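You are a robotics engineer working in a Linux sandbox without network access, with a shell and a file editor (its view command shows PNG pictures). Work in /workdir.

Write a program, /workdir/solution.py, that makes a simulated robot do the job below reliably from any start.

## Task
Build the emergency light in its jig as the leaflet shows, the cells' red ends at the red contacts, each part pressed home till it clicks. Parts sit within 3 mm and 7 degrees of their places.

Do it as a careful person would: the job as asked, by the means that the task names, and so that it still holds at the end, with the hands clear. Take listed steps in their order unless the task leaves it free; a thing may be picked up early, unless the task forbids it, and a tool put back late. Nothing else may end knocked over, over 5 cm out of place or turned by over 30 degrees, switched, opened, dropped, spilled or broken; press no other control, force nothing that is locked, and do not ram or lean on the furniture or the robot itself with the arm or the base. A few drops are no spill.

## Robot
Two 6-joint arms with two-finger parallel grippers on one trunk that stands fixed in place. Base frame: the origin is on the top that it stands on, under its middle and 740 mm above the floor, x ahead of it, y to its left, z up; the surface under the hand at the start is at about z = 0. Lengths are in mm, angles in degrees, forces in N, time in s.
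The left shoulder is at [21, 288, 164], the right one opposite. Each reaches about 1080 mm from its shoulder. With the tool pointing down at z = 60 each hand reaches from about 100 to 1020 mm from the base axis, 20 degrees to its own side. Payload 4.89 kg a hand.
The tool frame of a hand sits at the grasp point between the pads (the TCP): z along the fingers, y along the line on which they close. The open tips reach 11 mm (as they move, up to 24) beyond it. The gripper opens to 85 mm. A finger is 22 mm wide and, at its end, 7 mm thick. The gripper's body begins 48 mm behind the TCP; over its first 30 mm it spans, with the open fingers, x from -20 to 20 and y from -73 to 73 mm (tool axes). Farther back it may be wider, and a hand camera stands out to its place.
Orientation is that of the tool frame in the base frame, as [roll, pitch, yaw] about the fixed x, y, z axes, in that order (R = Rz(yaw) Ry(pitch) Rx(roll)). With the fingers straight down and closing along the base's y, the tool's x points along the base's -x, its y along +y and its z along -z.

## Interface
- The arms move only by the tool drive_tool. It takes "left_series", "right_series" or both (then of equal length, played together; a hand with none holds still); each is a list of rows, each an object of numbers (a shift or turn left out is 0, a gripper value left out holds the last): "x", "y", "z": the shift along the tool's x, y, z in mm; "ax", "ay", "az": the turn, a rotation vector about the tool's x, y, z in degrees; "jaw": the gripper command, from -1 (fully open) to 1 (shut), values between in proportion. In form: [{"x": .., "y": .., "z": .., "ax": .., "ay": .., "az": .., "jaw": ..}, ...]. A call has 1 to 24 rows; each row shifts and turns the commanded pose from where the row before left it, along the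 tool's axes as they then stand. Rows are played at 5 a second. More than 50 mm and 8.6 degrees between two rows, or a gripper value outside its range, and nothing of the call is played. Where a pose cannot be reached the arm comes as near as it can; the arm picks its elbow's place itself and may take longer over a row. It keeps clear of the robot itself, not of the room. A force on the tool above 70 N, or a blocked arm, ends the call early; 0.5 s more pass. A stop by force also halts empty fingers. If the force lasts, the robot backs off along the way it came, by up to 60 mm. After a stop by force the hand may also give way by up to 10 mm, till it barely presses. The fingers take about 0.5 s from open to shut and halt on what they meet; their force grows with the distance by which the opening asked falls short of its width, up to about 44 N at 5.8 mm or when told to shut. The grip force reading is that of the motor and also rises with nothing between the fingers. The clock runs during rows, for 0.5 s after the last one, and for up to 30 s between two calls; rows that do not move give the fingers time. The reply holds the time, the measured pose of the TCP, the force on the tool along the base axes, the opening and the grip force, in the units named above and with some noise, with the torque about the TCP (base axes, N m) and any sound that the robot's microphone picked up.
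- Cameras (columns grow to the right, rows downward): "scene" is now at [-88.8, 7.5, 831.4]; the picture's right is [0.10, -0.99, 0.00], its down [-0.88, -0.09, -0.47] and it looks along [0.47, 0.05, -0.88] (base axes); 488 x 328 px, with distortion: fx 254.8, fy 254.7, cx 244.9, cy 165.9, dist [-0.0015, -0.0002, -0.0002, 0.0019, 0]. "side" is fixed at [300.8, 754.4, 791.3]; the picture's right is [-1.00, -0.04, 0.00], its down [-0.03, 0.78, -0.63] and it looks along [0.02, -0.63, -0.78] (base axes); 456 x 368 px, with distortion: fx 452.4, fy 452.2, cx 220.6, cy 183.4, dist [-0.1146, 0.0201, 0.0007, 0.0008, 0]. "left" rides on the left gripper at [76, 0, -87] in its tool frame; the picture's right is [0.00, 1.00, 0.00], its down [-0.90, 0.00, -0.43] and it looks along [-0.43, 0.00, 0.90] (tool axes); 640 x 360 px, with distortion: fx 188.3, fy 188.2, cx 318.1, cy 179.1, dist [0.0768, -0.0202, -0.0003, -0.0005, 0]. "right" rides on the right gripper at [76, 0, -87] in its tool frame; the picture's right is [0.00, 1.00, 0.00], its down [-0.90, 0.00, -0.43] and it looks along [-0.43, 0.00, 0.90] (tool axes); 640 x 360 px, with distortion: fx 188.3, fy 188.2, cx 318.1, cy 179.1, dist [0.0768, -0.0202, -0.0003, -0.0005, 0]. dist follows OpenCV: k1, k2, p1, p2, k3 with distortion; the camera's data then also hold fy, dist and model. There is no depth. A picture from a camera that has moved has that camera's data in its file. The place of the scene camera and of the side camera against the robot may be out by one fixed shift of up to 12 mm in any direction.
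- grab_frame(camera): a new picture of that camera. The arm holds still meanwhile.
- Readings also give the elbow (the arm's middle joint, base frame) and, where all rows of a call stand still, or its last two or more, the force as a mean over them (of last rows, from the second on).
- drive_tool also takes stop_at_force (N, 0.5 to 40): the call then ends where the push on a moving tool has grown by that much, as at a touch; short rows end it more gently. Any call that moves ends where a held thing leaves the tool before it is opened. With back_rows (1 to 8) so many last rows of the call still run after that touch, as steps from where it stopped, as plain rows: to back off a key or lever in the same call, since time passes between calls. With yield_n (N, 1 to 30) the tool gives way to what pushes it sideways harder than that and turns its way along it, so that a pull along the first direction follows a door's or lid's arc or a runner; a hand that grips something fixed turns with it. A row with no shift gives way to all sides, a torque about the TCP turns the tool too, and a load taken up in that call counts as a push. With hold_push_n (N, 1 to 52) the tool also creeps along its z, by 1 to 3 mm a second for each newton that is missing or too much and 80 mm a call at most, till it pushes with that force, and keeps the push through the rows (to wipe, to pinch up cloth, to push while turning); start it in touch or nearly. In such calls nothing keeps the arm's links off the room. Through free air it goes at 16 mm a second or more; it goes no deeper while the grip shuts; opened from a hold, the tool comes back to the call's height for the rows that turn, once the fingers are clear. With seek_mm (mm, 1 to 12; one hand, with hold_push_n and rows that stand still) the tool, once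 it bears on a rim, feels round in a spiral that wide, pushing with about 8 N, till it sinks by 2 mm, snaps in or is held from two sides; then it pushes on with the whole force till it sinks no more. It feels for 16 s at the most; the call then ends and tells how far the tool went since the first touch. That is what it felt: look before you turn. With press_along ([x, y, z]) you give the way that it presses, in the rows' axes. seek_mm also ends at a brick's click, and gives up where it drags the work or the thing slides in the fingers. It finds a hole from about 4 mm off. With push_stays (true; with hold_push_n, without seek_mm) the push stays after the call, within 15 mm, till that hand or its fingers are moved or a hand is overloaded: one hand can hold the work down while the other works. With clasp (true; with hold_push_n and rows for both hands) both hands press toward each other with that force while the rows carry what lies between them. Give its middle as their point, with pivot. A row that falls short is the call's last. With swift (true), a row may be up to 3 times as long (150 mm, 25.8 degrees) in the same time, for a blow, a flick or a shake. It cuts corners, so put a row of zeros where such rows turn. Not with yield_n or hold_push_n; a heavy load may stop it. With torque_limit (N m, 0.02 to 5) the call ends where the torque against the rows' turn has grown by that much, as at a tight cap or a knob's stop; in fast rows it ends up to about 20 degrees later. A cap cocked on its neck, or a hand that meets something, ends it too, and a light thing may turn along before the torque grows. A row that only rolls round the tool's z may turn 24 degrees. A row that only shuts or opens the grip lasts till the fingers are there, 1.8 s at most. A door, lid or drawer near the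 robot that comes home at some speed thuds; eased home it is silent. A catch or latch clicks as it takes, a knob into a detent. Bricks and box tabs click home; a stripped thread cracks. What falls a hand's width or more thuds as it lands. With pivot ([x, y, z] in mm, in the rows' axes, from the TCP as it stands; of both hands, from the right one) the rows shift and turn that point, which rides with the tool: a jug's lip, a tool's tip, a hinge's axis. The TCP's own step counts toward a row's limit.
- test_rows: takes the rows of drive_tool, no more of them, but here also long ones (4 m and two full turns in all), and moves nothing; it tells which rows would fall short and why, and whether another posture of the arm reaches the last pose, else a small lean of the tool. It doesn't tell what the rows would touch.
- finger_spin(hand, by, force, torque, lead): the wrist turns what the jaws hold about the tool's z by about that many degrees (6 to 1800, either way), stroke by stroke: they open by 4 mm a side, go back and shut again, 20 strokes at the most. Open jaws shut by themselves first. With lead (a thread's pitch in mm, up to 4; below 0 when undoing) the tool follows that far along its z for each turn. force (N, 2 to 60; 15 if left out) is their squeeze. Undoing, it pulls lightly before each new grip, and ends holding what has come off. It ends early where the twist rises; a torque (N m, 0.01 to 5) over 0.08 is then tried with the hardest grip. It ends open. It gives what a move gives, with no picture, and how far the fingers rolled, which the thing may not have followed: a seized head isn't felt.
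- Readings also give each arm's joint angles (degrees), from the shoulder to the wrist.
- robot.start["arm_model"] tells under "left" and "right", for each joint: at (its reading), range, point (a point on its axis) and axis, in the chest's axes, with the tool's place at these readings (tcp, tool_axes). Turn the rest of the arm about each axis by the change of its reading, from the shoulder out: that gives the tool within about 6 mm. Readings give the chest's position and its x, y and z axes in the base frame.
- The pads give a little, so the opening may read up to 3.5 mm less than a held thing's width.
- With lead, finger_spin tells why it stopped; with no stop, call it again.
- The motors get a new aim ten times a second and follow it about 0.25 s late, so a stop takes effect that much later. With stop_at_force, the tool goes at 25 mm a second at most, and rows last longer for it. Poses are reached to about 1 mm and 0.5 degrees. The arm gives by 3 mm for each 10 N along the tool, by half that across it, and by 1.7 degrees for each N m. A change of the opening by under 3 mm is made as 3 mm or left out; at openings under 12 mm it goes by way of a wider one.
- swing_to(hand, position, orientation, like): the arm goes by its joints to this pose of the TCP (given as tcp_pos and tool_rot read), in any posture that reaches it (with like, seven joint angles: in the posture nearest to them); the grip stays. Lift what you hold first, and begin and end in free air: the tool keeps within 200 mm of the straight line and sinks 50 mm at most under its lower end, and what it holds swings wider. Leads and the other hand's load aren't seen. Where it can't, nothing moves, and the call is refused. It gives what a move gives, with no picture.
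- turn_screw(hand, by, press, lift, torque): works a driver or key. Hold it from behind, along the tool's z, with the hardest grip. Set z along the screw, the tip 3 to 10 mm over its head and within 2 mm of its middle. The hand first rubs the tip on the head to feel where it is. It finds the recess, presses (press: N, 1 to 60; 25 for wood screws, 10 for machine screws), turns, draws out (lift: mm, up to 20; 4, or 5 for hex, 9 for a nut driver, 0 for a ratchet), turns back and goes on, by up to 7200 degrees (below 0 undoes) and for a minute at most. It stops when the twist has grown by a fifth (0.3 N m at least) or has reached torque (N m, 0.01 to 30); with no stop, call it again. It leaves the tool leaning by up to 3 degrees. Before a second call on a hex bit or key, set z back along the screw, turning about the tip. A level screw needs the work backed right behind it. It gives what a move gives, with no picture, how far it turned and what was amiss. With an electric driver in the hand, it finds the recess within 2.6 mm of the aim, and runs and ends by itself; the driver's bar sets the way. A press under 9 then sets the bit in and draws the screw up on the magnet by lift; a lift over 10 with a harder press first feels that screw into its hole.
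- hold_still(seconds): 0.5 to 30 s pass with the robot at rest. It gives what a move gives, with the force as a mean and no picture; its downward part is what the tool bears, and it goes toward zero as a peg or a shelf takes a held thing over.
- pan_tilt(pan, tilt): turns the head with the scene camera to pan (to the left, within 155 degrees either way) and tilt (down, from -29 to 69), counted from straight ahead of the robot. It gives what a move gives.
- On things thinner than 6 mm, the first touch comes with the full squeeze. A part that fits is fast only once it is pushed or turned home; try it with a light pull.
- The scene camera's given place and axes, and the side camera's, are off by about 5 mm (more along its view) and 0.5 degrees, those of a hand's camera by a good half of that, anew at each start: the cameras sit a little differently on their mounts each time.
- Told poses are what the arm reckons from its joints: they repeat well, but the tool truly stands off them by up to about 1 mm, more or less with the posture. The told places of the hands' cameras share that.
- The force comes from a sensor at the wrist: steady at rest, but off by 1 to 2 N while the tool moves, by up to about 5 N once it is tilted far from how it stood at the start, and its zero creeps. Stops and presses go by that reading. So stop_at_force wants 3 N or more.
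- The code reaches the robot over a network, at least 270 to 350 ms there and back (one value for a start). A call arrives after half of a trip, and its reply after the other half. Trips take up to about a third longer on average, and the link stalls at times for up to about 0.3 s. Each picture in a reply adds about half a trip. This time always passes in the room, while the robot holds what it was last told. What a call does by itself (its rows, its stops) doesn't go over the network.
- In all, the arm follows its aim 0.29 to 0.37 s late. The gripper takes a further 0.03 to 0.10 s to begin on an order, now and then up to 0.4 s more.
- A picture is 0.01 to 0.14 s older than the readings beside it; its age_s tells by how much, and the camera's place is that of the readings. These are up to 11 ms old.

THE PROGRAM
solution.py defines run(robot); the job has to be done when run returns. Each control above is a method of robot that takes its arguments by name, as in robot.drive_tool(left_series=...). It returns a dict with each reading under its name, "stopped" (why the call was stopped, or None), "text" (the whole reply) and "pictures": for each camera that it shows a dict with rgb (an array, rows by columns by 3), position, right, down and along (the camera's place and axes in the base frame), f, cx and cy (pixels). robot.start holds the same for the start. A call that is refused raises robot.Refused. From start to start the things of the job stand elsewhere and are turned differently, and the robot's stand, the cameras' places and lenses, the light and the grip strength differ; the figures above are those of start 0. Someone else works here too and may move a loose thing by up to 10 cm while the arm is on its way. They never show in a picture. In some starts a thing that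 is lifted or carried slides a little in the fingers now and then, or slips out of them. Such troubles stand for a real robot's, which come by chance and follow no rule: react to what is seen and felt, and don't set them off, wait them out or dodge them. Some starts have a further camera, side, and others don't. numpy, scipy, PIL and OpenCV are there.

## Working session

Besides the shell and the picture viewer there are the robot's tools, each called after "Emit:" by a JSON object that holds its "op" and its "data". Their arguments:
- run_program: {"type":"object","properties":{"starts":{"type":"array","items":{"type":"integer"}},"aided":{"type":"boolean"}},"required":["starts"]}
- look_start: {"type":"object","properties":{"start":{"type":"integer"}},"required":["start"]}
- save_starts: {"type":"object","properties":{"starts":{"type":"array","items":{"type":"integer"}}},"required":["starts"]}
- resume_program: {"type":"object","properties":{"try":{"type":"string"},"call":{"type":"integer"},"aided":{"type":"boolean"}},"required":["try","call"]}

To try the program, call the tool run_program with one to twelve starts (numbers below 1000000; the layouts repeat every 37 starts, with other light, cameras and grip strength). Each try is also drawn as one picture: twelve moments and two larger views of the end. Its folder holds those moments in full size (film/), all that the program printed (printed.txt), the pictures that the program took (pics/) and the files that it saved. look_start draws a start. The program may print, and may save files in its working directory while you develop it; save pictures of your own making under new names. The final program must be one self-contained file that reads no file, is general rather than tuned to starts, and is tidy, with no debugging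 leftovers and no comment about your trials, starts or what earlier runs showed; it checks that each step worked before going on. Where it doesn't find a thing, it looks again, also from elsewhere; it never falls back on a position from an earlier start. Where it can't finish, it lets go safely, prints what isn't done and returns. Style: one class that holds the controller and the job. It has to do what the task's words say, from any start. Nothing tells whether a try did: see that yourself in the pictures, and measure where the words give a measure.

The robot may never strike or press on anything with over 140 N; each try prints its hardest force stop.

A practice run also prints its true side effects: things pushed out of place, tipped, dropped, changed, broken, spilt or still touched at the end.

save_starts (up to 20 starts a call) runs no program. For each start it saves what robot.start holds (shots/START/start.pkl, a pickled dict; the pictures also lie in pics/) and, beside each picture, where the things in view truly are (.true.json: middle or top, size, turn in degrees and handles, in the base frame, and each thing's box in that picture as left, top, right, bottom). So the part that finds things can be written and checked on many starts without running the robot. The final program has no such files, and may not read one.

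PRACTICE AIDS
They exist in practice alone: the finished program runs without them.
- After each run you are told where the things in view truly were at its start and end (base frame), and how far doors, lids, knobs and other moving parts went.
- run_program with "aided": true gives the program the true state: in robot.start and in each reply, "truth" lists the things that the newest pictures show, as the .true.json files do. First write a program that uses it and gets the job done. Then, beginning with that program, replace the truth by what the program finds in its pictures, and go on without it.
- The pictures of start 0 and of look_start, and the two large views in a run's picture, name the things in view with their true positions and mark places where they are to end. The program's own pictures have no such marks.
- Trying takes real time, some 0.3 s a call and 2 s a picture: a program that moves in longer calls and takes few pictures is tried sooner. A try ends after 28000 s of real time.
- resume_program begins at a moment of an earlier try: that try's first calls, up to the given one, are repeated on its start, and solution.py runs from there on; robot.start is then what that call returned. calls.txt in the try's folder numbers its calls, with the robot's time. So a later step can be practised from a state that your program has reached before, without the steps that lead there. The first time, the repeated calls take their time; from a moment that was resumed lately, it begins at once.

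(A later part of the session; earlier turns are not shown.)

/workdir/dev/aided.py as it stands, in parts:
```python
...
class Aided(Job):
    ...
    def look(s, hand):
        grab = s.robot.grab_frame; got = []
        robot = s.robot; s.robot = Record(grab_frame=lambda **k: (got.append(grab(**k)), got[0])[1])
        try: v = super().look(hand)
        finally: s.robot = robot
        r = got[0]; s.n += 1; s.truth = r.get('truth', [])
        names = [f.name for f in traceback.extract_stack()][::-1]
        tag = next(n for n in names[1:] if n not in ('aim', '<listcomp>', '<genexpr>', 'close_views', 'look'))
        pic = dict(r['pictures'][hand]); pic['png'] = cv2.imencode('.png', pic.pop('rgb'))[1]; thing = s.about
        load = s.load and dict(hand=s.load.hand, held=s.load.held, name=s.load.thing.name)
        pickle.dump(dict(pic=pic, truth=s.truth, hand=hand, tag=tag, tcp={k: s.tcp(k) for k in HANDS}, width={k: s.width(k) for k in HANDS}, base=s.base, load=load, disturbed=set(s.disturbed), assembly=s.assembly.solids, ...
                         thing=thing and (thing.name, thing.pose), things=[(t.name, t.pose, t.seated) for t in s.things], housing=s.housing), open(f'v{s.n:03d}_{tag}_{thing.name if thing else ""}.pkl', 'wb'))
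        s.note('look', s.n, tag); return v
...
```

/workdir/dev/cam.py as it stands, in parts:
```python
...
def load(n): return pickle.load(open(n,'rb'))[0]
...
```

Emit:
{"op": "run_program", "data": {"starts": [56,100,101,102,103,104,105,106,107,108,109,110]}}

```text
start 56: the program ran to its end; ended at 749 s after 488 calls; force stops 0; side effects: none; picture: runs/034_start56/film.png
truly, at the start (base frame, mm): white led strip middle [158.0, 118.0, 5.0], turned 98.0 degrees; green cell middle [403.0, -191.0, 7.0], turned 32.0 degrees; green cell middle [279.0, -224.0, 13.0], turned -103.0 degrees; green cell middle [471.0, -204.0, 7.0], turned -67.0 degrees; charger board middle [391.0, 467.0, 9.0], turned 155.0 degrees; red fuse middle [375.0, 337.0, 6.0], turned 163.0 degrees; terminal block middle [418.0, 296.0, 9.0], turned -84.0 degrees; cable grommet middle [148.0, 367.0, 6.0], turned 7.0 degrees; cable grommet middle [284.0, 344.0, 6.0], turned -137.0 degrees; opal dome middle [166.0, -88.0, 7.0], turned 4.0 degrees; opal dome middle [196.0, -238.0, 7.0], turned 33.0 degrees; pilot cap middle [383.0, -284.0, 7.0], turned 65.0 degrees; clear cover middle [418.0, 58.0, 17.0], turned -89.0 degrees; emergency light leaflet middle [583.0, 115.0, 133.0], turned -93.0 degrees; cell rest middle [278.0, -225.0, 6.0], turned -103.0 degrees; emergency light housing middle [300.0, 70.0, 21.0], turned -90.0 degrees
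truly, at the end (base frame, mm): white led strip middle [300.0, 70.0, 37.0], turned 90.0 degrees; green cell middle [300.0, 35.0, 15.0], turned -90.0 degrees; green cell middle [300.0, 3.0, 15.0], turned -90.0 degrees; green cell middle [300.0, -29.0, 15.0], turned -90.0 degrees; charger board middle [300.0, 92.0, 17.0], turned 90.0 degrees; red fuse middle [300.0, 142.0, 16.0], turned -90.0 degrees; terminal block middle [300.0, 176.0, 13.0], turned -90.0 degrees; cable grommet middle [300.0, -89.0, 15.0], turned 89.0 degrees; cable grommet middle [301.0, 228.0, 15.0], turned -90.0 degrees; opal dome middle [300.0, 140.0, 41.0], turned 63.0 degrees; opal dome middle [299.0, 0.0, 41.0], turned 62.0 degrees; pilot cap middle [300.0, 70.0, 41.0], turned 66.0 degrees; clear cover middle [300.0, 70.0, 37.0], turned -90.0 degrees; fuse stand middle [295.0, 400.0, 6.0], turned -90.0 degrees; cell rest middle [278.0, -225.0, 6.0], turned -103.0 degrees
The emergency light is built.

start 100: the program ran to its end; ended at 928 s after 549 calls; force stops 0; side effects: none; picture: runs/034_start100/film.png
truly, at the start (base frame, mm): white led strip middle [250.0, 84.0, 5.0], turned -92.0 degrees; green cell middle [329.0, -142.0, 7.0], turned 5.0 degrees; green cell middle [396.0, -197.0, 13.0], turned -72.0 degrees; green cell middle [246.0, -264.0, 7.0], turned -142.0 degrees; charger board middle [142.0, 135.0, 9.0], turned -46.0 degrees; red fuse middle [446.0, 294.0, 6.0], turned 172.0 degrees; terminal block middle [105.0, 231.0, 9.0], turned 16.0 degrees; cable grommet middle [334.0, 300.0, 6.0], turned -88.0 degrees; cable grommet middle [426.0, 346.0, 6.0], turned 140.0 degrees; opal dome middle [144.0, -73.0, 7.0], turned 101.0 degrees; opal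 dome middle [321.0, -253.0, 7.0], turned 71.0 degrees; clear cover middle [479.0, 44.0, 17.0], turned -92.0 degrees; emergency light leaflet middle [642.0, 77.0, 133.0], turned -90.0 degrees; cell rest middle [396.0, -197.0, 6.0], turned -72.0 degrees; fuse stand middle [345.0, 400.0, 6.0], turned -90.0 degrees
truly, at the end (base frame, mm): white led strip middle [349.0, 70.0, 37.0], turned -90.0 degrees; green cell middle [349.0, 35.0, 15.0], turned -90.0 degrees; green cell middle [349.0, 3.0, 15.0], turned -90.0 degrees; green cell middle [349.0, -29.0, 15.0], turned -90.0 degrees; charger board middle [349.0, 92.0, 17.0], turned -90.0 degrees; red fuse middle [349.0, 142.0, 16.0], turned -90.0 degrees; terminal block middle [349.0, 176.0, 13.0], turned 90.0 degrees; cable grommet middle [349.0, 228.0, 15.0], turned -90.0 degrees; cable grommet middle [349.0, -89.0, 15.0], turned 90.0 degrees; opal dome middle [349.0, 140.0, 41.0], turned -169.0 degrees; opal dome middle [349.0, 0.0, 41.0], turned 71.0 degrees; pilot cap middle [349.0, 70.0, 41.0], turned 118.0 degrees; clear cover middle [349.0, 70.0, 37.0], turned -90.0 degrees; fuse stand middle [345.0, 400.0, 6.0], turned -90.0 degrees; cell rest middle [396.0, -197.0, 6.0], turned -72.0 degrees
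Trying again: the left hand was stopped on its way.
The emergency light is built.

start 101: the program ran to its end; ended at 761 s after 447 calls; force stops 0; side effects: none; picture: runs/034_start101/film.png
truly, at the start (base frame, mm): white led strip middle [224.0, -146.0, 5.0], turned 70.0 degrees; green cell middle [514.0, -317.0, 7.0], turned -42.0 degrees; green cell middle [385.0, -385.0, 13.0], turned -118.0 degrees; green cell middle [563.0, -479.0, 7.0], turned 102.0 degrees; charger board middle [193.0, 104.0, 9.0], turned -48.0 degrees; red fuse middle [142.0, 232.0, 6.0], turned 40.0 degrees; terminal block middle [419.0, 233.0, 9.0], turned 98.0 degrees; cable grommet middle [90.0, -120.0, 6.0], turned -16.0 degrees; cable grommet middle [320.0, 322.0, 6.0], turned -149.0 degrees; opal dome middle [20.0, -269.0, 7.0], turned 41.0 degrees; opal dome middle [273.0, -385.0, 7.0], turned -112.0 degrees; pilot cap middle [304.0, -535.0, 7.0], turned -41.0 degrees; clear cover middle [462.0, -79.0, 17.0], turned -93.0 degrees; emergency light leaflet middle [628.0, -46.0, 133.0], turned -88.0 degrees; cell rest middle [385.0, -386.0, 6.0], turned -118.0 degrees; emergency light housing middle [350.0, -80.0, 21.0], turned -90.0 degrees
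truly, at the end (base frame, mm): white led strip middle [350.0, -80.0, 37.0], turned 90.0 degrees; green cell middle [350.0, -115.0, 15.0], turned -90.0 degrees; green cell middle [350.0, -147.0, 15.0], turned -90.0 degrees; green cell middle [350.0, -179.0, 15.0], turned -90.0 degrees; charger board middle [350.0, -58.0, 17.0], turned -90.0 degrees; red fuse middle [351.0, -8.0, 17.0], turned 90.0 degrees; terminal block middle [351.0, 26.0, 13.0], turned 90.0 degrees; cable grommet middle [350.0, -238.0, 15.0], turned 90.0 degrees; cable grommet middle [351.0, 79.0, 15.0], turned -90.0 degrees; opal dome middle [350.0, -150.0, 42.0], turned -47.0 degrees; opal dome middle [350.0, -10.0, 41.0], turned -112.0 degrees; pilot cap middle [350.0, -80.0, 41.0], turned 19.0 degrees; clear cover middle [350.0, -80.0, 37.0], turned -90.0 degrees; cell rest middle [385.0, -386.0, 6.0], turned -118.0 degrees
The emergency light is built.

start 102: the program ran to its end; ended at 685 s after 424 calls; force stops 0; side effects: none; picture: runs/034_start102/film.png
truly, at the start (base frame, mm): white led strip middle [161.0, 11.0, 5.0], turned 125.0 degrees; green cell middle [387.0, -317.0, 13.0], turned -92.0 degrees; green cell middle [506.0, -389.0, 7.0], turned -28.0 degrees; green cell middle [373.0, -460.0, 7.0], turned 125.0 degrees; charger board middle [250.0, 287.0, 9.0], turned -39.0 degrees; red fuse middle [518.0, 205.0, 6.0], turned -91.0 degrees; terminal block middle [357.0, 143.0, 9.0], turned 95.0 degrees; cable grommet middle [170.0, -177.0, 6.0], turned 110.0 degrees; cable grommet middle [94.0, 195.0, 6.0], turned -33.0 degrees; opal dome middle [451.0, -249.0, 7.0], turned 37.0 degrees; opal dome middle [219.0, -163.0, 7.0], turned 113.0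 degrees; clear cover middle [455.0, -6.0, 17.0], turned -89.0 degrees; emergency light leaflet middle [630.0, -101.0, 133.0], turned -87.0 degrees; fuse stand middle [345.0, 250.0, 6.0], turned -90.0 degrees; emergency light housing middle [350.0, -80.0, 21.0], turned -90.0 degrees; cell rest middle [385.0, -360.0, 6.0], turned -92.0 degrees
truly, at the end (base frame, mm): white led strip middle [350.0, -79.0, 37.0], turned 90.0 degrees; green cell middle [351.0, -114.0, 15.0], turned -90.0 degrees; green cell middle [351.0, -146.0, 15.0], turned -90.0 degrees; green cell middle [351.0, -178.0, 15.0], turned -90.0 degrees; charger board middle [351.0, -57.0, 17.0], turned -90.0 degrees; red fuse middle [351.0, -7.0, 16.0], turned 90.0 degrees; terminal block middle [351.0, 27.0, 13.0], turned 90.0 degrees; cable grommet middle [351.0, -238.0, 15.0], turned 91.0 degrees; cable grommet middle [351.0, 79.0, 15.0], turned -90.0 degrees; opal dome middle [350.0, -149.0, 41.0], turned 36.0 degrees; opal dome middle [350.0, -9.0, 41.0], turned 83.0 degrees; pilot cap middle [350.0, -79.0, 41.0], turned -86.0 degrees; clear cover middle [351.0, -79.0, 37.0], turned -90.0 degrees; cell rest middle [385.0, -360.0, 6.0], turned -92.0 degrees
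The emergency light is built.

start 103: the program ran to its end; ended at 749 s after 435 calls; force stops 0; side effects: none; picture: runs/034_start103/film.png
truly, at the start (base frame, mm): white led strip middle [155.0, 54.0, 5.0], turned 72.0 degrees; green cell middle [479.0, -260.0, 7.0], turned 103.0 degrees; green cell middle [380.0, -264.0, 13.0], turned -90.0 degrees; green cell middle [499.0, -381.0, 7.0], turned -66.0 degrees; charger board middle [311.0, 246.0, 9.0], turned 18.0 degrees; red fuse middle [537.0, 286.0, 6.0], turned -56.0 degrees; terminal block middle [208.0, 338.0, 9.0], turned -63.0 degrees; cable grommet middle [370.0, 437.0, 6.0], turned 33.0 degrees; cable grommet middle [425.0, 323.0, 6.0], turned 78.0 degrees; opal dome middle [281.0, -411.0, 7.0], turned 6.0 degrees; opal dome middle [209.0, -178.0, 7.0], turned -3.0 degrees; pilot cap middle [415.0, -22.0, 7.0], turned 84.0 degrees; clear cover middle [481.0, 1.0, 17.0], turned -89.0 degrees; emergency light leaflet middle [634.0, 11.0, 133.0], turned -90.0 degrees; cell rest middle [380.0, -265.0, 6.0], turned -90.0 degrees; emergency light housing middle [350.0, 20.0, 21.0], turned -90.0 degrees
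truly, at the end (base frame, mm): white led strip middle [350.0, 19.0, 37.0], turned 90.0 degrees; green cell middle [350.0, -48.0, 15.0], turned -90.0 degrees; green cell middle [350.0, -16.0, 15.0], turned -90.0 degrees; green cell middle [350.0, -80.0, 15.0], turned -90.0 degrees; charger board middle [350.0, 41.0, 17.0], turned -90.0 degrees; red fuse middle [350.0, 91.0, 17.0], turned 89.0 degrees; terminal block middle [350.0, 125.0, 13.0], turned -90.0 degrees; cable grommet middle [350.0, -139.0, 15.0], turned 89.0 degrees; cable grommet middle [350.0, 178.0, 15.0], turned -90.0 degrees; opal dome middle [349.0, -51.0, 42.0], turned 36.0 degrees; opal dome middle [350.0, 89.0, 41.0], turned 87.0 degrees; pilot cap middle [350.0, 19.0, 41.0], turned 53.0 degrees; clear cover middle [350.0, 19.0, 37.0], turned -90.0 degrees; cell rest middle [380.0, -265.0, 6.0], turned -90.0 degrees; fuse stand middle [345.0, 350.0, 6.0], turned -90.0 degrees
The emergency light is built.

start 104: the program ran to its end; ended at 863 s after 516 calls; force stops 0; side effects: none; picture: runs/034_start104/film.png
truly, at the start (base frame, mm): white led strip middle [183.0, 97.0, 5.0], turned -88.0 degrees; green cell middle [418.0, -176.0, 7.0], turned -94.0 degrees; green cell middle [329.0, -221.0, 13.0], turned -88.0 degrees; green cell middle [462.0, -270.0, 7.0], turned -53.0 degrees; charger board middle [330.0, 325.0, 9.0], turned 119.0 degrees; red fuse middle [234.0, 375.0, 6.0], turned -9.0 degrees; terminal block middle [75.0, 157.0, 9.0], turned -44.0 degrees; cable grommet middle [185.0, 365.0, 6.0], turned -103.0 degrees; cable grommet middle [239.0, 321.0, 6.0], turned -30.0 degrees; opal dome middle [287.0, -339.0, 7.0], turned -161.0 degrees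; opal dome middle [73.0, -87.0, 7.0], turned -176.0 degrees; clear cover middle [422.0, 69.0, 17.0], turned -96.0 degrees; emergency light leaflet middle [589.0, 103.0, 133.0], turned -90.0 degrees; cell rest middle [329.0, -222.0, 6.0], turned -88.0 degrees; emergency light housing middle [300.0, 70.0, 21.0], turned -90.0 degrees
truly, at the end (base frame, mm): white led strip middle [300.0, 69.0, 37.0], turned -90.0 degrees; green cell middle [300.0, 34.0, 15.0], turned -90.0 degrees; green cell middle [300.0, 2.0, 15.0], turned -90.0 degrees; green cell middle [300.0, -30.0, 15.0], turned -90.0 degrees; charger board middle [300.0, 91.0, 17.0], turned 90.0 degrees; red fuse middle [301.0, 141.0, 16.0], turned -90.0 degrees; terminal block middle [301.0, 175.0, 13.0], turned 90.0 degrees; cable grommet middle [300.0, -89.0, 15.0], turned 90.0 degrees; cable grommet middle [301.0, 228.0, 15.0], turned -91.0 degrees; opal dome middle [300.0, -1.0, 41.0], turned -71.0 degrees; opal dome middle [300.0, 139.0, 41.0], turned -84.0 degrees; pilot cap middle [300.0, 69.0, 41.0], turned -96.0 degrees; clear cover middle [300.0, 69.0, 37.0], turned -90.0 degrees; cell rest middle [329.0, -222.0, 6.0], turned -88.0 degrees; fuse stand middle [295.0, 400.0, 6.0], turned -90.0 degrees
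The emergency light is built.

start 105: the program ran to its end; ended at 1223 s after 720 calls; force stops 0; side effects: none; picture: runs/034_start105/film.png
truly, at the start (base frame, mm): white led strip middle [213.0, -124.0, 5.0], turned 102.0 degrees; green cell middle [445.0, -293.0, 7.0], turned -102.0 degrees; green cell middle [461.0, -362.0, 7.0], turned 108.0 degrees; green cell middle [309.0, -327.0, 7.0], turned -153.0 degrees; charger board middle [510.0, 146.0, 9.0], turned 80.0 degrees; red fuse middle [106.0, 23.0, 6.0], turned 62.0 degrees; terminal block middle [115.0, 279.0, 9.0], turned -119.0 degrees; cable grommet middle [346.0, 129.0, 6.0], turned 139.0 degrees; cable grommet middle [85.0, -52.0, 6.0], turned 14.0 degrees; opal dome middle [114.0, -211.0, 7.0], turned 133.0 degrees; opal dome middle [234.0, -369.0, 7.0], turned -73.0 degrees; pilot cap middle [254.0, -299.0, 7.0], turned -155.0 degrees; clear cover middle [461.0, -81.0, 17.0], turned -89.0 degrees; emergency light leaflet middle [637.0, -113.0, 133.0], turned -92.0 degrees; cell rest middle [380.0, -365.0, 6.0], turned -90.0 degrees; emergency light housing middle [350.0, -80.0, 21.0], turned -90.0 degrees
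truly, at the end (base frame, mm): white led strip middle [350.0, -79.0, 37.0], turned 90.0 degrees; green cell middle [351.0, -114.0, 15.0], turned -90.0 degrees; green cell middle [351.0, -178.0, 15.0], turned -90.0 degrees; green cell middle [351.0, -146.0, 15.0], turned -90.0 degrees; charger board middle [351.0, -57.0, 17.0], turned 90.0 degrees; red fuse middle [351.0, -7.0, 16.0], turned 90.0 degrees; terminal block middle [351.0, 27.0, 13.0], turned -90.0 degrees; cable grommet middle [351.0, 79.0, 15.0], turned -90.0 degrees; cable grommet middle [351.0, -238.0, 15.0], turned 89.0 degrees; opal dome middle [350.0, -9.0, 41.0], turned -72.0 degrees; opal dome middle [350.0, -149.0, 41.0], turned -65.0 degrees; pilot cap middle [350.0, -79.0, 41.0], turned -96.0 degrees; clear cover middle [351.0, -79.0, 37.0], turned -90.0 degrees; cell rest middle [380.0, -365.0, 6.0], turned -90.0 degrees
Trying again: the fuse is not where it was.
Trying again: the right hand was stopped on its way.
The emergency light is built.

start 106: the program ran to its end; ended at 834 s after 503 calls; force stops 0; side effects: none; picture: runs/034_start106/film.png
truly, at the start (base frame, mm): white led strip middle [167.0, 76.0, 5.0], turned -120.0 degrees; green cell middle [472.0, -213.0, 7.0], turned -100.0 degrees; green cell middle [523.0, -252.0, 7.0], turned 87.0 degrees; green cell middle [454.0, -322.0, 7.0], turned 171.0 degrees; charger board middle [531.0, 319.0, 9.0], turned 108.0 degrees; red fuse middle [296.0, 222.0, 6.0], turned -26.0 degrees; terminal block middle [157.0, 343.0, 9.0], turned 160.0 degrees; cable grommet middle [279.0, 404.0, 6.0], turned -149.0 degrees; cable grommet middle [430.0, 237.0, 6.0], turned -142.0 degrees; opal dome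 middle [143.0, -155.0, 7.0], turned 23.0 degrees; opal dome middle [245.0, -144.0, 7.0], turned -17.0 degrees; clear cover middle [467.0, -14.0, 17.0], turned -81.0 degrees; cell rest middle [380.0, -265.0, 6.0], turned -90.0 degrees; emergency light leaflet middle [644.0, 40.0, 133.0], turned -90.0 degrees; fuse stand middle [345.0, 350.0, 6.0], turned -90.0 degrees; emergency light housing middle [350.0, 20.0, 21.0], turned -90.0 degrees
truly, at the end (base frame, mm): white led strip middle [350.0, 20.0, 37.0], turned -90.0 degrees; green cell middle [350.0, -79.0, 15.0], turned -90.0 degrees; charger board middle [350.0, 42.0, 17.0], turned 90.0 degrees; red fuse middle [350.0, 92.0, 17.0], turned 90.0 degrees; terminal block middle [350.0, 126.0, 13.0], turned -89.0 degrees; cable grommet middle [350.0, -138.0, 15.0], turned 89.0 degrees; cable grommet middle [350.0, 179.0, 15.0], turned -89.0 degrees; opal dome middle [350.0, -50.0, 41.0], turned -36.0 degrees; opal dome middle [350.0, 90.0, 41.0], turned 40.0 degrees; pilot cap middle [350.0, 20.0, 41.0], turned 62.0 degrees; clear cover middle [350.0, 20.0, 37.0], turned -90.0 degrees; cell rest middle [380.0, -265.0, 6.0], turned -90.0 degrees; fuse stand middle [345.0, 350.0, 6.0], turned -90.0 degrees
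The emergency light is built.

start 107: the program ran to its end; ended at 998 s after 593 calls; force stops 0; side effects: none; picture: runs/034_start107/film.png
truly, at the start (base frame, mm): white led strip middle [205.0, -68.0, 5.0], turned -91.0 degrees; green cell middle [447.0, -307.0, 7.0], turned 92.0 degrees; green cell middle [363.0, -374.0, 13.0], turned -103.0 degrees; green cell middle [182.0, -286.0, 7.0], turned 39.0 degrees; charger board middle [313.0, 157.0, 9.0], turned 84.0 degrees; red fuse middle [97.0, 255.0, 6.0], turned -174.0 degrees; terminal block middle [135.0, 58.0, 9.0], turned 34.0 degrees; cable grommet middle [185.0, 139.0, 6.0], turned -8.0 degrees; cable grommet middle [142.0, 192.0, 6.0], turned -105.0 degrees; opal dome middle [243.0, -403.0, 7.0], turned 10.0 degrees; opal dome middle [54.0, -88.0, 7.0], turned -44.0 degrees; pilot cap middle [531.0, -308.0, 7.0], turned -14.0 degrees; clear cover middle [465.0, -60.0, 17.0], turned -97.0 degrees; emergency light leaflet middle [646.0, -45.0, 133.0], turned -91.0 degrees; emergency light housing middle [350.0, -80.0, 21.0], turned -90.0 degrees; cell rest middle [363.0, -374.0, 6.0], turned -103.0 degrees
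truly, at the end (base frame, mm): white led strip middle [349.0, -79.0, 37.0], turned -90.0 degrees; green cell middle [350.0, -114.0, 15.0], turned -90.0 degrees; green cell middle [350.0, -178.0, 15.0], turned -90.0 degrees; green cell middle [350.0, -146.0, 15.0], turned -90.0 degrees; charger board middle [350.0, -57.0, 17.0], turned 90.0 degrees; red fuse middle [350.0, -7.0, 16.0], turned 90.0 degrees; terminal block middle [350.0, 27.0, 13.0], turned 90.0 degrees; cable grommet middle [350.0, 79.0, 15.0], turned -90.0 degrees; cable grommet middle [350.0, -238.0, 15.0], turned 90.0 degrees; opal dome middle [349.0, -149.0, 41.0], turned 9.0 degrees; opal dome middle [349.0, -9.0, 41.0], turned -135.0 degrees; pilot cap middle [349.0, -79.0, 41.0], turned -16.0 degrees; clear cover middle [350.0, -79.0, 37.0], turned -90.0 degrees; cell rest middle [363.0, -374.0, 6.0], turned -103.0 degrees
Trying again: the cover is not where it was.
The emergency light is built.

start 108: the program ran to its end; ended at 761 s after 456 calls; force stops 1, the hardest at 70 N; side effects: none; picture: runs/034_start108/film.png
truly, at the start (base frame, mm): white led strip middle [193.0, -226.0, 5.0], turned -61.0 degrees; green cell middle [382.0, -218.0, 13.0], turned -86.0 degrees; green cell middle [385.0, -260.0, 13.0], turned -86.0 degrees; green cell middle [504.0, -256.0, 7.0], turned 52.0 degrees; charger board middle [202.0, -41.0, 9.0], turned 2.0 degrees; red fuse middle [205.0, 316.0, 6.0], turned -33.0 degrees; terminal block middle [114.0, 302.0, 9.0], turned 21.0 degrees; cable grommet middle [257.0, 210.0, 6.0], turned 134.0 degrees; cable grommet middle [475.0, 328.0, 6.0], turned 86.0 degrees; opal dome middle [487.0, -198.0, 7.0], turned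 13.0 degrees; opal dome middle [244.0, 60.0, 7.0], turned 60.0 degrees; clear cover middle [473.0, 32.0, 17.0], turned -91.0 degrees; emergency light leaflet middle [633.0, 39.0, 133.0], turned -90.0 degrees; emergency light housing middle [350.0, 20.0, 21.0], turned -90.0 degrees; cell rest middle [385.0, -261.0, 6.0], turned -86.0 degrees; fuse stand middle [345.0, 350.0, 6.0], turned -90.0 degrees
truly, at the end (base frame, mm): white led strip middle [350.0, 20.0, 37.0], turned -90.0 degrees; green cell middle [350.0, -15.0, 15.0], turned -90.0 degrees; green cell middle [350.0, -47.0, 15.0], turned -90.0 degrees; green cell middle [350.0, -79.0, 15.0], turned -90.0 degrees; charger board middle [350.0, 42.0, 17.0], turned -90.0 degrees; red fuse middle [350.0, 93.0, 17.0], turned 90.0 degrees; terminal block middle [350.0, 126.0, 13.0], turned 90.0 degrees; cable grommet middle [351.0, 179.0, 15.0], turned -90.0 degrees; cable grommet middle [350.0, -138.0, 15.0], turned 90.0 degrees; opal dome middle [350.0, -50.0, 41.0], turned 13.0 degrees; opal dome middle [350.0, 90.0, 41.0], turned 90.0 degrees; pilot cap middle [350.0, 20.0, 41.0], turned 171.0 degrees; clear cover middle [350.0, 20.0, 37.0], turned -90.0 degrees; cell rest middle [385.0, -260.0, 6.0], turned -86.0 degrees; fuse stand middle [345.0, 350.0, 6.0], turned -90.0 degrees
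The emergency light is built.

start 109: the program ran to its end; ended at 734 s after 437 calls; force stops 0; side effects: none; picture: runs/034_start109/film.png
truly, at the start (base frame, mm): white led strip middle [254.0, -22.0, 5.0], turned -95.0 degrees; green cell middle [310.0, -240.0, 13.0], turned -78.0 degrees; green cell middle [401.0, -211.0, 7.0], turned 162.0 degrees; green cell middle [478.0, -312.0, 7.0], turned -5.0 degrees; charger board middle [254.0, 358.0, 9.0], turned 39.0 degrees; red fuse middle [324.0, 227.0, 6.0], turned 158.0 degrees; terminal block middle [244.0, 228.0, 9.0], turned -32.0 degrees; cable grommet middle [448.0, 373.0, 6.0], turned -89.0 degrees; cable grommet middle [234.0, 156.0, 6.0], turned 6.0 degrees; opal dome middle [225.0, -226.0, 7.0], turned 102.0 degrees; opal dome middle [181.0, 17.0, 7.0], turned 23.0 degrees; pilot cap middle [487.0, -139.0, 7.0], turned -95.0 degrees; clear cover middle [455.0, 71.0, 17.0], turned -92.0 degrees; emergency light leaflet middle [644.0, 51.0, 133.0], turned -91.0 degrees; emergency light housing middle [350.0, 20.0, 21.0], turned -90.0 degrees; cell rest middle [319.0, -281.0, 6.0], turned -78.0 degrees
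truly, at the end (base frame, mm): white led strip middle [350.0, 21.0, 37.0], turned -90.0 degrees; green cell middle [350.0, -46.0, 15.0], turned -90.0 degrees; green cell middle [350.0, -14.0, 15.0], turned -90.0 degrees; green cell middle [350.0, -78.0, 15.0], turned -90.0 degrees; charger board middle [350.0, 43.0, 17.0], turned -90.0 degrees; red fuse middle [350.0, 93.0, 16.0], turned 89.0 degrees; terminal block middle [350.0, 127.0, 13.0], turned -90.0 degrees; cable grommet middle [350.0, -138.0, 15.0], turned 89.0 degrees; cable grommet middle [350.0, 179.0, 15.0], turned -90.0 degrees; opal dome middle [350.0, -49.0, 41.0], turned -141.0 degrees; opal dome middle [350.0, 91.0, 41.0], turned 82.0 degrees; pilot cap middle [350.0, 21.0, 41.0], turned -124.0 degrees; clear cover middle [350.0, 21.0, 37.0], turned -90.0 degrees; cell rest middle [319.0, -280.0, 6.0], turned -78.0 degrees; fuse stand middle [345.0, 350.0, 6.0], turned -90.0 degrees
The emergency light is built.

start 110: the program ran to its end; ended at 765 s after 472 calls; force stops 0; side effects: none; picture: runs/034_start110/film.png
truly, at the start (base frame, mm): white led strip middle [243.0, 50.0, 5.0], turned -93.0 degrees; green cell middle [174.0, -137.0, 7.0], turned -139.0 degrees; green cell middle [390.0, -305.0, 13.0], turned -103.0 degrees; green cell middle [302.0, -300.0, 7.0], turned 6.0 degrees; charger board middle [163.0, 44.0, 9.0], turned -136.0 degrees; red fuse middle [176.0, 241.0, 6.0], turned -128.0 degrees; terminal block middle [290.0, 407.0, 9.0], turned 62.0 degrees; cable grommet middle [325.0, 274.0, 6.0], turned 7.0 degrees; cable grommet middle [399.0, 287.0, 6.0], turned -39.0 degrees; opal dome middle [252.0, -401.0, 7.0], turned 73.0 degrees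; opal dome middle [522.0, -230.0, 7.0], turned -114.0 degrees; clear cover middle [465.0, 23.0, 17.0], turned -91.0 degrees; emergency light leaflet middle [636.0, 137.0, 133.0], turned -93.0 degrees; cell rest middle [390.0, -305.0, 6.0], turned -102.0 degrees; emergency light housing middle [350.0, 20.0, 21.0], turned -90.0 degrees
truly, at the end (base frame, mm): white led strip middle [350.0, 20.0, 37.0], turned -90.0 degrees; green cell middle [350.0, -16.0, 15.0], turned -90.0 degrees; green cell middle [350.0, -80.0, 15.0], turned -90.0 degrees; green cell middle [350.0, -48.0, 15.0], turned -90.0 degrees; charger board middle [350.0, 41.0, 17.0], turned -90.0 degrees; red fuse middle [350.0, 91.0, 16.0], turned 90.0 degrees; terminal block middle [350.0, 125.0, 13.0], turned 90.0 degrees; cable grommet middle [350.0, 178.0, 15.0], turned -89.0 degrees; cable grommet middle [350.0, -139.0, 15.0], turned 90.0 degrees; opal dome middle [349.0, -50.0, 41.0], turned 102.0 degrees; opal dome middle [350.0, 90.0, 41.0], turned -113.0 degrees; pilot cap middle [350.0, 20.0, 41.0], turned -152.0 degrees; clear cover middle [350.0, 19.0, 37.0], turned -90.0 degrees; cell rest middle [390.0, -305.0, 6.0], turned -102.0 degrees; fuse stand middle [345.0, 350.0, 6.0], turned -90.0 degrees
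The emergency light is built.
```

```bash
cd /workdir/runs; ls 034_start101; head -5 034_start101/calls.txt | cut -c1-400; for d in 034_*; do echo $d snaps $(grep -c snap $d/calls.txt) thud $(grep -c thud $d/calls.txt); done; cat ../dev/lg.sh
```

```text
calls.txt
film
film.png
pics
printed.txt
solution.py
1 0.3 s test_rows
2 4.1 s drive_tool
3 5.3 s drive_tool
4 5.7 s test_rows
5 7.9 s drive_tool
034_start100 snaps 0 thud 0
034_start101 snaps 0 thud 0
034_start102 snaps 0 thud 0
034_start103 snaps 0 thud 0
034_start104 snaps 0 thud 0
034_start105 snaps 0 thud 0
034_start106 snaps 0 thud 0
034_start107 snaps 0 thud 0
034_start108 snaps 0 thud 0
034_start109 snaps 0 thud 0
034_start110 snaps 0 thud 0
034_start56 snaps 0 thud 0
#!/bin/bash
# lg.sh run pattern before after
grep -E "$2" -B${3:-0} -A${4:-0} -m${5:-1} /workdir/runs/$1/log.txt | sed -e 's/stopped in row \([0-9]*\) ([a-z]* hand): the force on the tool changed.*/TOUCH/' -e 's/stopped in row.*it sank and bears.*/SANK/' -e 's/the [a-z]* tool went since the first touch:/went/' | cut -c1-${W:-170}
```

View /workdir/runs/034_start106/film.png

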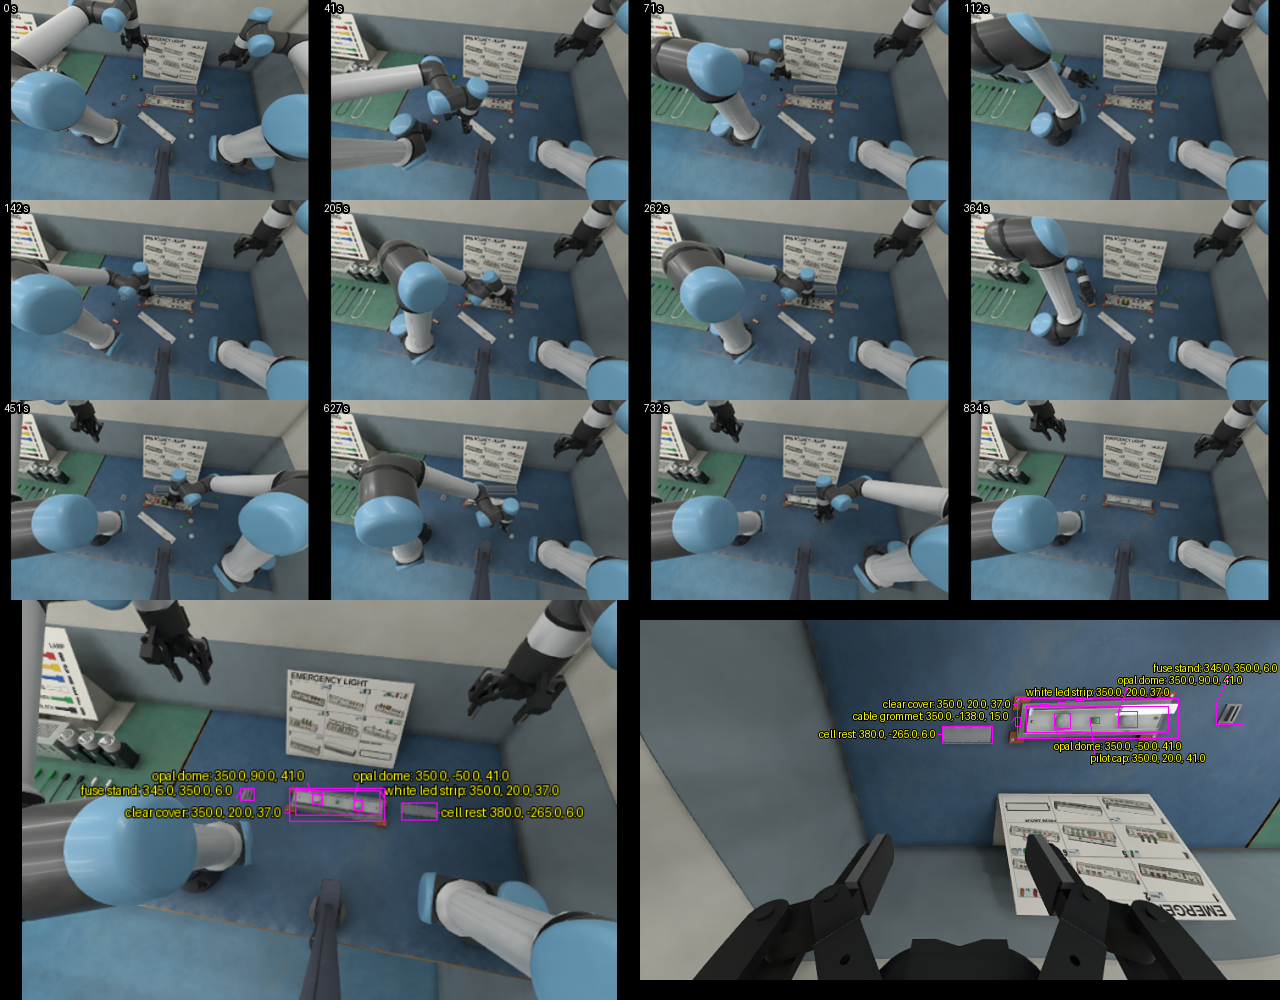

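```bash
cd /workdir/dev; export OMP_NUM_THREADS=1; cat > /tmp/x.py <<'EOF'
import glob,pickle,re,os,collections
C=collections.Counter()
for d in sorted(glob.glob('/workdir/runs/0[23]*_start*')):
    if not os.path.exists(d+'/log.txt'): continue
    L=open(d+'/log.txt').read()
    homes=re.findall(r'HOME dome (\w+)',L)
    if len(homes)<2: continue
    ps=sorted(glob.glob(d+'/v*_cover.pkl'))
    zs=None
    for p in ps[::-1]:
        t=[x for x in pickle.load(open(p,'rb'))['truth'] if 'dome' in x['name']]
        if len(t)==2: zs=[(x['centre'][2],x['tilt']) for x in t]; break
    C[(tuple(homes),str(zs))]+=1
    if zs and (max(z for z,_ in zs)>41 or 'False' in homes): print(d,homes,zs)
for k,v in C.items(): print(k,v)
EOF
python3 /tmp/x.py; grep -h "HOME" /workdir/runs/027*/log.txt /workdir/runs/033*/log.txt | awk '{print $3,$4}' | sort | uniq -c
```

```text
/workdir/runs/024_start1 ['True', 'True'] [(41.0, 0), (42.0, 0)]
(('True', 'True'), '[(41.0, 0), (42.0, 0)]') 1
(('True', 'True'), '[(41.0, 0), (41.0, 0)]') 22
     15 board True
     14 cap True
     42 cell True
     14 cover True
     28 dome True
     14 fuse True
     32 grommet True
     14 strip False
     14 terminal True
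```

```bash
cd /workdir/runs; ls 034_start101/pics | head -8; ls 034_start101/pics | wc -l; tail -75 034_start101/calls.txt | awk '{printf "%s:%s:%s ", $1,$2,$4}' | sed 's/drive_tool/D/g; s/test_rows/T/g; s/grab_frame/G/g'; echo; grep -v "test_rows$\|drive_tool$\|grab_frame$" 034_start10[05]/calls.txt | head
```

```text
000_left.json
000_left.png
000_right.json
000_right.png
000_scene.json
000_scene.png
000_side.json
000_side.png
162
373:639.3:D 374:640.6:D 375:642.6:D 376:643.1:G 377:643.9:T 378:648.4:D 379:648.8:G 380:654.5:D 381:654.9:T 382:657.5:D 383:657.8:G 384:661.0:D 385:663.0:D 386:663.3:T 387:665.1:D 388:665.5:T 389:669.1:D 390:669.4:G 391:671.0:D 392:673.9:D 393:675.2:D 394:677.2:D 395:677.7:T 396:679.5:D 397:679.8:G 398:681.8:D 399:682.2:T 400:684.8:D 401:685.1:G 402:688.5:D 403:690.5:D 404:690.8:T 405:692.6:D 406:693.0:T 407:695.4:D 408:695.7:G 409:697.4:D 410:700.0:D 411:701.6:D 412:703.2:D 413:704.7:D 414:705.9:D 415:707.7:D 416:709.6:D 417:710.2:G 418:710.9:T 419:712.9:D 420:713.2:G 421:713.9:T 422:716.9:D 423:717.3:T 424:721.3:D 425:721.7:G 426:722.5:T 427:726.5:D 428:727.9:D 429:728.3:T 430:731.6:D 431:732.0:G 432:735.7:D 433:737.7:D 434:738.0:T 435:739.8:D 436:740.3:T 437:743.1:D 438:743.4:G 439:745.1:D 440:748.3:D 441:749.9:D 442:751.5:D 443:752.6:D 444:754.4:D 445:756.6:D 446:757.1:T 447:760.7:D 
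```

```bash
cd /workdir/dev; grep -n "HOME" /workdir/runs/024_start1/log.txt | tail -5; awk '/HOME cap/{f=1} f' /workdir/runs/024_start1/log.txt | grep -E "GAP|HOME|snap|LOAD|HOUSING|SEEK|PRESS|DONE|heard" | cut -c1-230; cat > /tmp/x.py <<'EOF'
import glob,pickle
for p in sorted(glob.glob('/workdir/runs/024_start1/v*.pkl'))[-16:]:
    print(p.split('/')[-1],[(x['name'][:9],x['centre'],x['tilt']) for x in pickle.load(open(p,'rb'))['truth'] if 'dome' in x['name'] or 'strip' in x['name']])
EOF
python3 /tmp/x.py; grep -n "dome" /workdir/runs/024_start1/printed.txt
```

```text
356: 596.5 HOME cell True
403: 666.0 HOME strip False
448: 723.5 HOME cap True
477: 764.6 HOME dome True
504: 798.1 HOME dome True
 723.5 HOME cap True
 749.2 HOUSING [-0.6 -0.9  0. ] 0.2 tilt 0 sup 0.79 len 1626
 749.2 LOAD dome before [0.5 0.9 0.3] 0.0 tilt 0 after [0.  0.7 0.4] 0.0 tilt 0 sup 0.59 len 89 sup 0.65 len 87
 753.9 GAP 1.3
 759.8     l 2 [351.9, 39.9, 57.2] [-180.0, 0.4, -179.8] F [-5.5, 7.8, 36.3] w 29.4 heard: snap
 761.0     l 1 [351.3, 39.8, 58.0] [-179.9, 0.3, -179.8] F [0.3, 1.5, 6.1] w 29.4 heard: pop
 764.6 HOME dome True
 786.1 HOUSING [-0.6 -0.5  0. ] -0.2 tilt 0 sup 0.76 len 1627
 786.1 LOAD dome before [ 0.6  0.1 -0.7] 0.0 tilt 0 after [ 1.  -0.  -0.5] 0.0 tilt 0 sup 0.61 len 86 sup 0.66 len 86
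 790.7 GAP 1.5
 793.8     r 3 [350.4, -100.6, 57.9] [-180.0, -0.4, -179.7] F [-4.7, -3.4, 28.9] w 29.4 heard: snap
 798.1 HOME dome True
 830.1 HOUSING [ 0.4 -0.5  0. ] -0.2 tilt 0 sup 0.39 len 132
 830.1 LOAD cover before [-0.6 -0.1 -0.3] -0.1 tilt 0 after [-0.5 -0.2  2.9] -0.1 tilt 0 sup 0.55 len 759 sup 0.86 len 758
 835.2 GAP 5.7
 852.8 SEEK
 869.9 SEEK
 875.9 SEEK
 878.0 HOUSING [ 1.  -0.5  0. ] -0.2 tilt 0 sup 0.47 len 274
 878.0 LOAD cover before [-0.1  2.8  1.2] -5.9 tilt 0 after [0.1 3.9 3.4] -3.0 tilt 0 sup 0.12 len 771 sup 0.41 len 757
 882.5 GAP 22.5
 889.7 SEEK
 899.5 SEEK
 917.0 SEEK
v078_locate_cap.pkl [('white led', [351.0, -29.0, 37.0], 0), ('opal dome', [409.0, -265.0, 7.0], 0), ('opal dome', [120.0, -105.0, 7.0], 0)]
v079_sight_load_cap.pkl [('white led', [351.0, -29.0, 37.0], 0), ('opal dome', [409.0, -265.0, 7.0], 0), ('opal dome', [120.0, -105.0, 7.0], 0)]
v080_check_leaflet_cap.pkl [('white led', [351.0, -30.0, 37.0], 0), ('opal dome', [409.0, -265.0, 7.0], 0), ('opal dome', [120.0, -105.0, 7.0], 0)]
v081_inspect_dome.pkl [('white led', [351.0, -30.0, 37.0], 0), ('opal dome', [409.0, -265.0, 7.0], 0), ('opal dome', [120.0, -105.0, 7.0], 0)]
v082_locate_dome.pkl [('white led', [351.0, -30.0, 37.0], 0), ('opal dome', [409.0, -265.0, 7.0], 0), ('opal dome', [120.0, -105.0, 7.0], 0)]
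v083_sight_load_dome.pkl [('white led', [351.0, -30.0, 37.0], 0), ('opal dome', [409.0, -265.0, 7.0], 0), ('opal dome', [351.0, 39.0, 66.0], 0)]
v084_check_leaflet_dome.pkl [('white led', [350.0, -30.0, 37.0], 0), ('opal dome', [409.0, -265.0, 7.0], 0), ('opal dome', [350.0, 40.0, 42.0], 0)]
v085_inspect_dome.pkl [('white led', [350.0, -30.0, 37.0], 0), ('opal dome', [409.0, -265.0, 7.0], 0), ('opal dome', [350.0, 40.0, 42.0], 0)]
v086_locate_dome.pkl [('white led', [350.0, -30.0, 37.0], 0), ('opal dome', [409.0, -265.0, 7.0], 0), ('opal dome', [350.0, 40.0, 42.0], 0)]
v087_sight_load_dome.pkl [('white led', [350.0, -30.0, 37.0], 0), ('opal dome', [350.0, -100.0, 67.0], 0), ('opal dome', [350.0, 40.0, 42.0], 0)]
v088_check_leaflet_dome.pkl [('white led', [349.0, -30.0, 37.0], 0), ('opal dome', [349.0, -100.0, 41.0], 0), ('opal dome', [349.0, 39.0, 42.0], 0)]
v089_inspect_cover.pkl [('white led', [349.0, -30.0, 37.0], 0), ('opal dome', [349.0, -100.0, 41.0], 0), ('opal dome', [349.0, 39.0, 42.0], 0)]
v090_inspect_cover.pkl [('white led', [349.0, -30.0, 37.0], 0), ('opal dome', [349.0, -100.0, 41.0], 0), ('opal dome', [349.0, 39.0, 42.0], 0)]
v091_locate_cover.pkl [('white led', [349.0, -30.0, 37.0], 0), ('opal dome', [349.0, -100.0, 41.0], 0), ('opal dome', [349.0, 39.0, 42.0], 0)]
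v092_sight_load_cover.pkl [('white led', [349.0, -30.0, 37.0], 0), ('opal dome', [349.0, -100.0, 41.0], 0), ('opal dome', [349.0, 39.0, 42.0], 0)]
v093_sight_load_cover.pkl [('white led', [350.0, -29.0, 37.0], 0), ('opal dome', [350.0, -99.0, 41.0], 0), ('opal dome', [350.0, 41.0, 42.0], 0)]
```

```bash
cd /workdir/runs; grep -ho "heard: .*" */log.txt | sed 's/ stopped.*//; s/ the .*//' | sort | uniq -c | sort -rn | head -20; grep -n "pop" */log.txt | cut -c1-200
```

```text
    384 heard: snap
     19 heard: snap stops so far: 1,
      2 heard: pop
      1 heard: thud, thud
      1 heard: thud
      1 heard: snap stops so far: 10
024_start1/log.txt:474: 761.0     l 1 [351.3, 39.8, 58.0] [-179.9, 0.3, -179.8] F [0.3, 1.5, 6.1] w 29.4 heard: pop
026_start19/log.txt:231: 527.1     l 4 [300.8, 214.8, 71.6] [-179.8, -37.3, 89.5] F [-0.2, -0.4, 0.8] w 20.1 heard: pop
```

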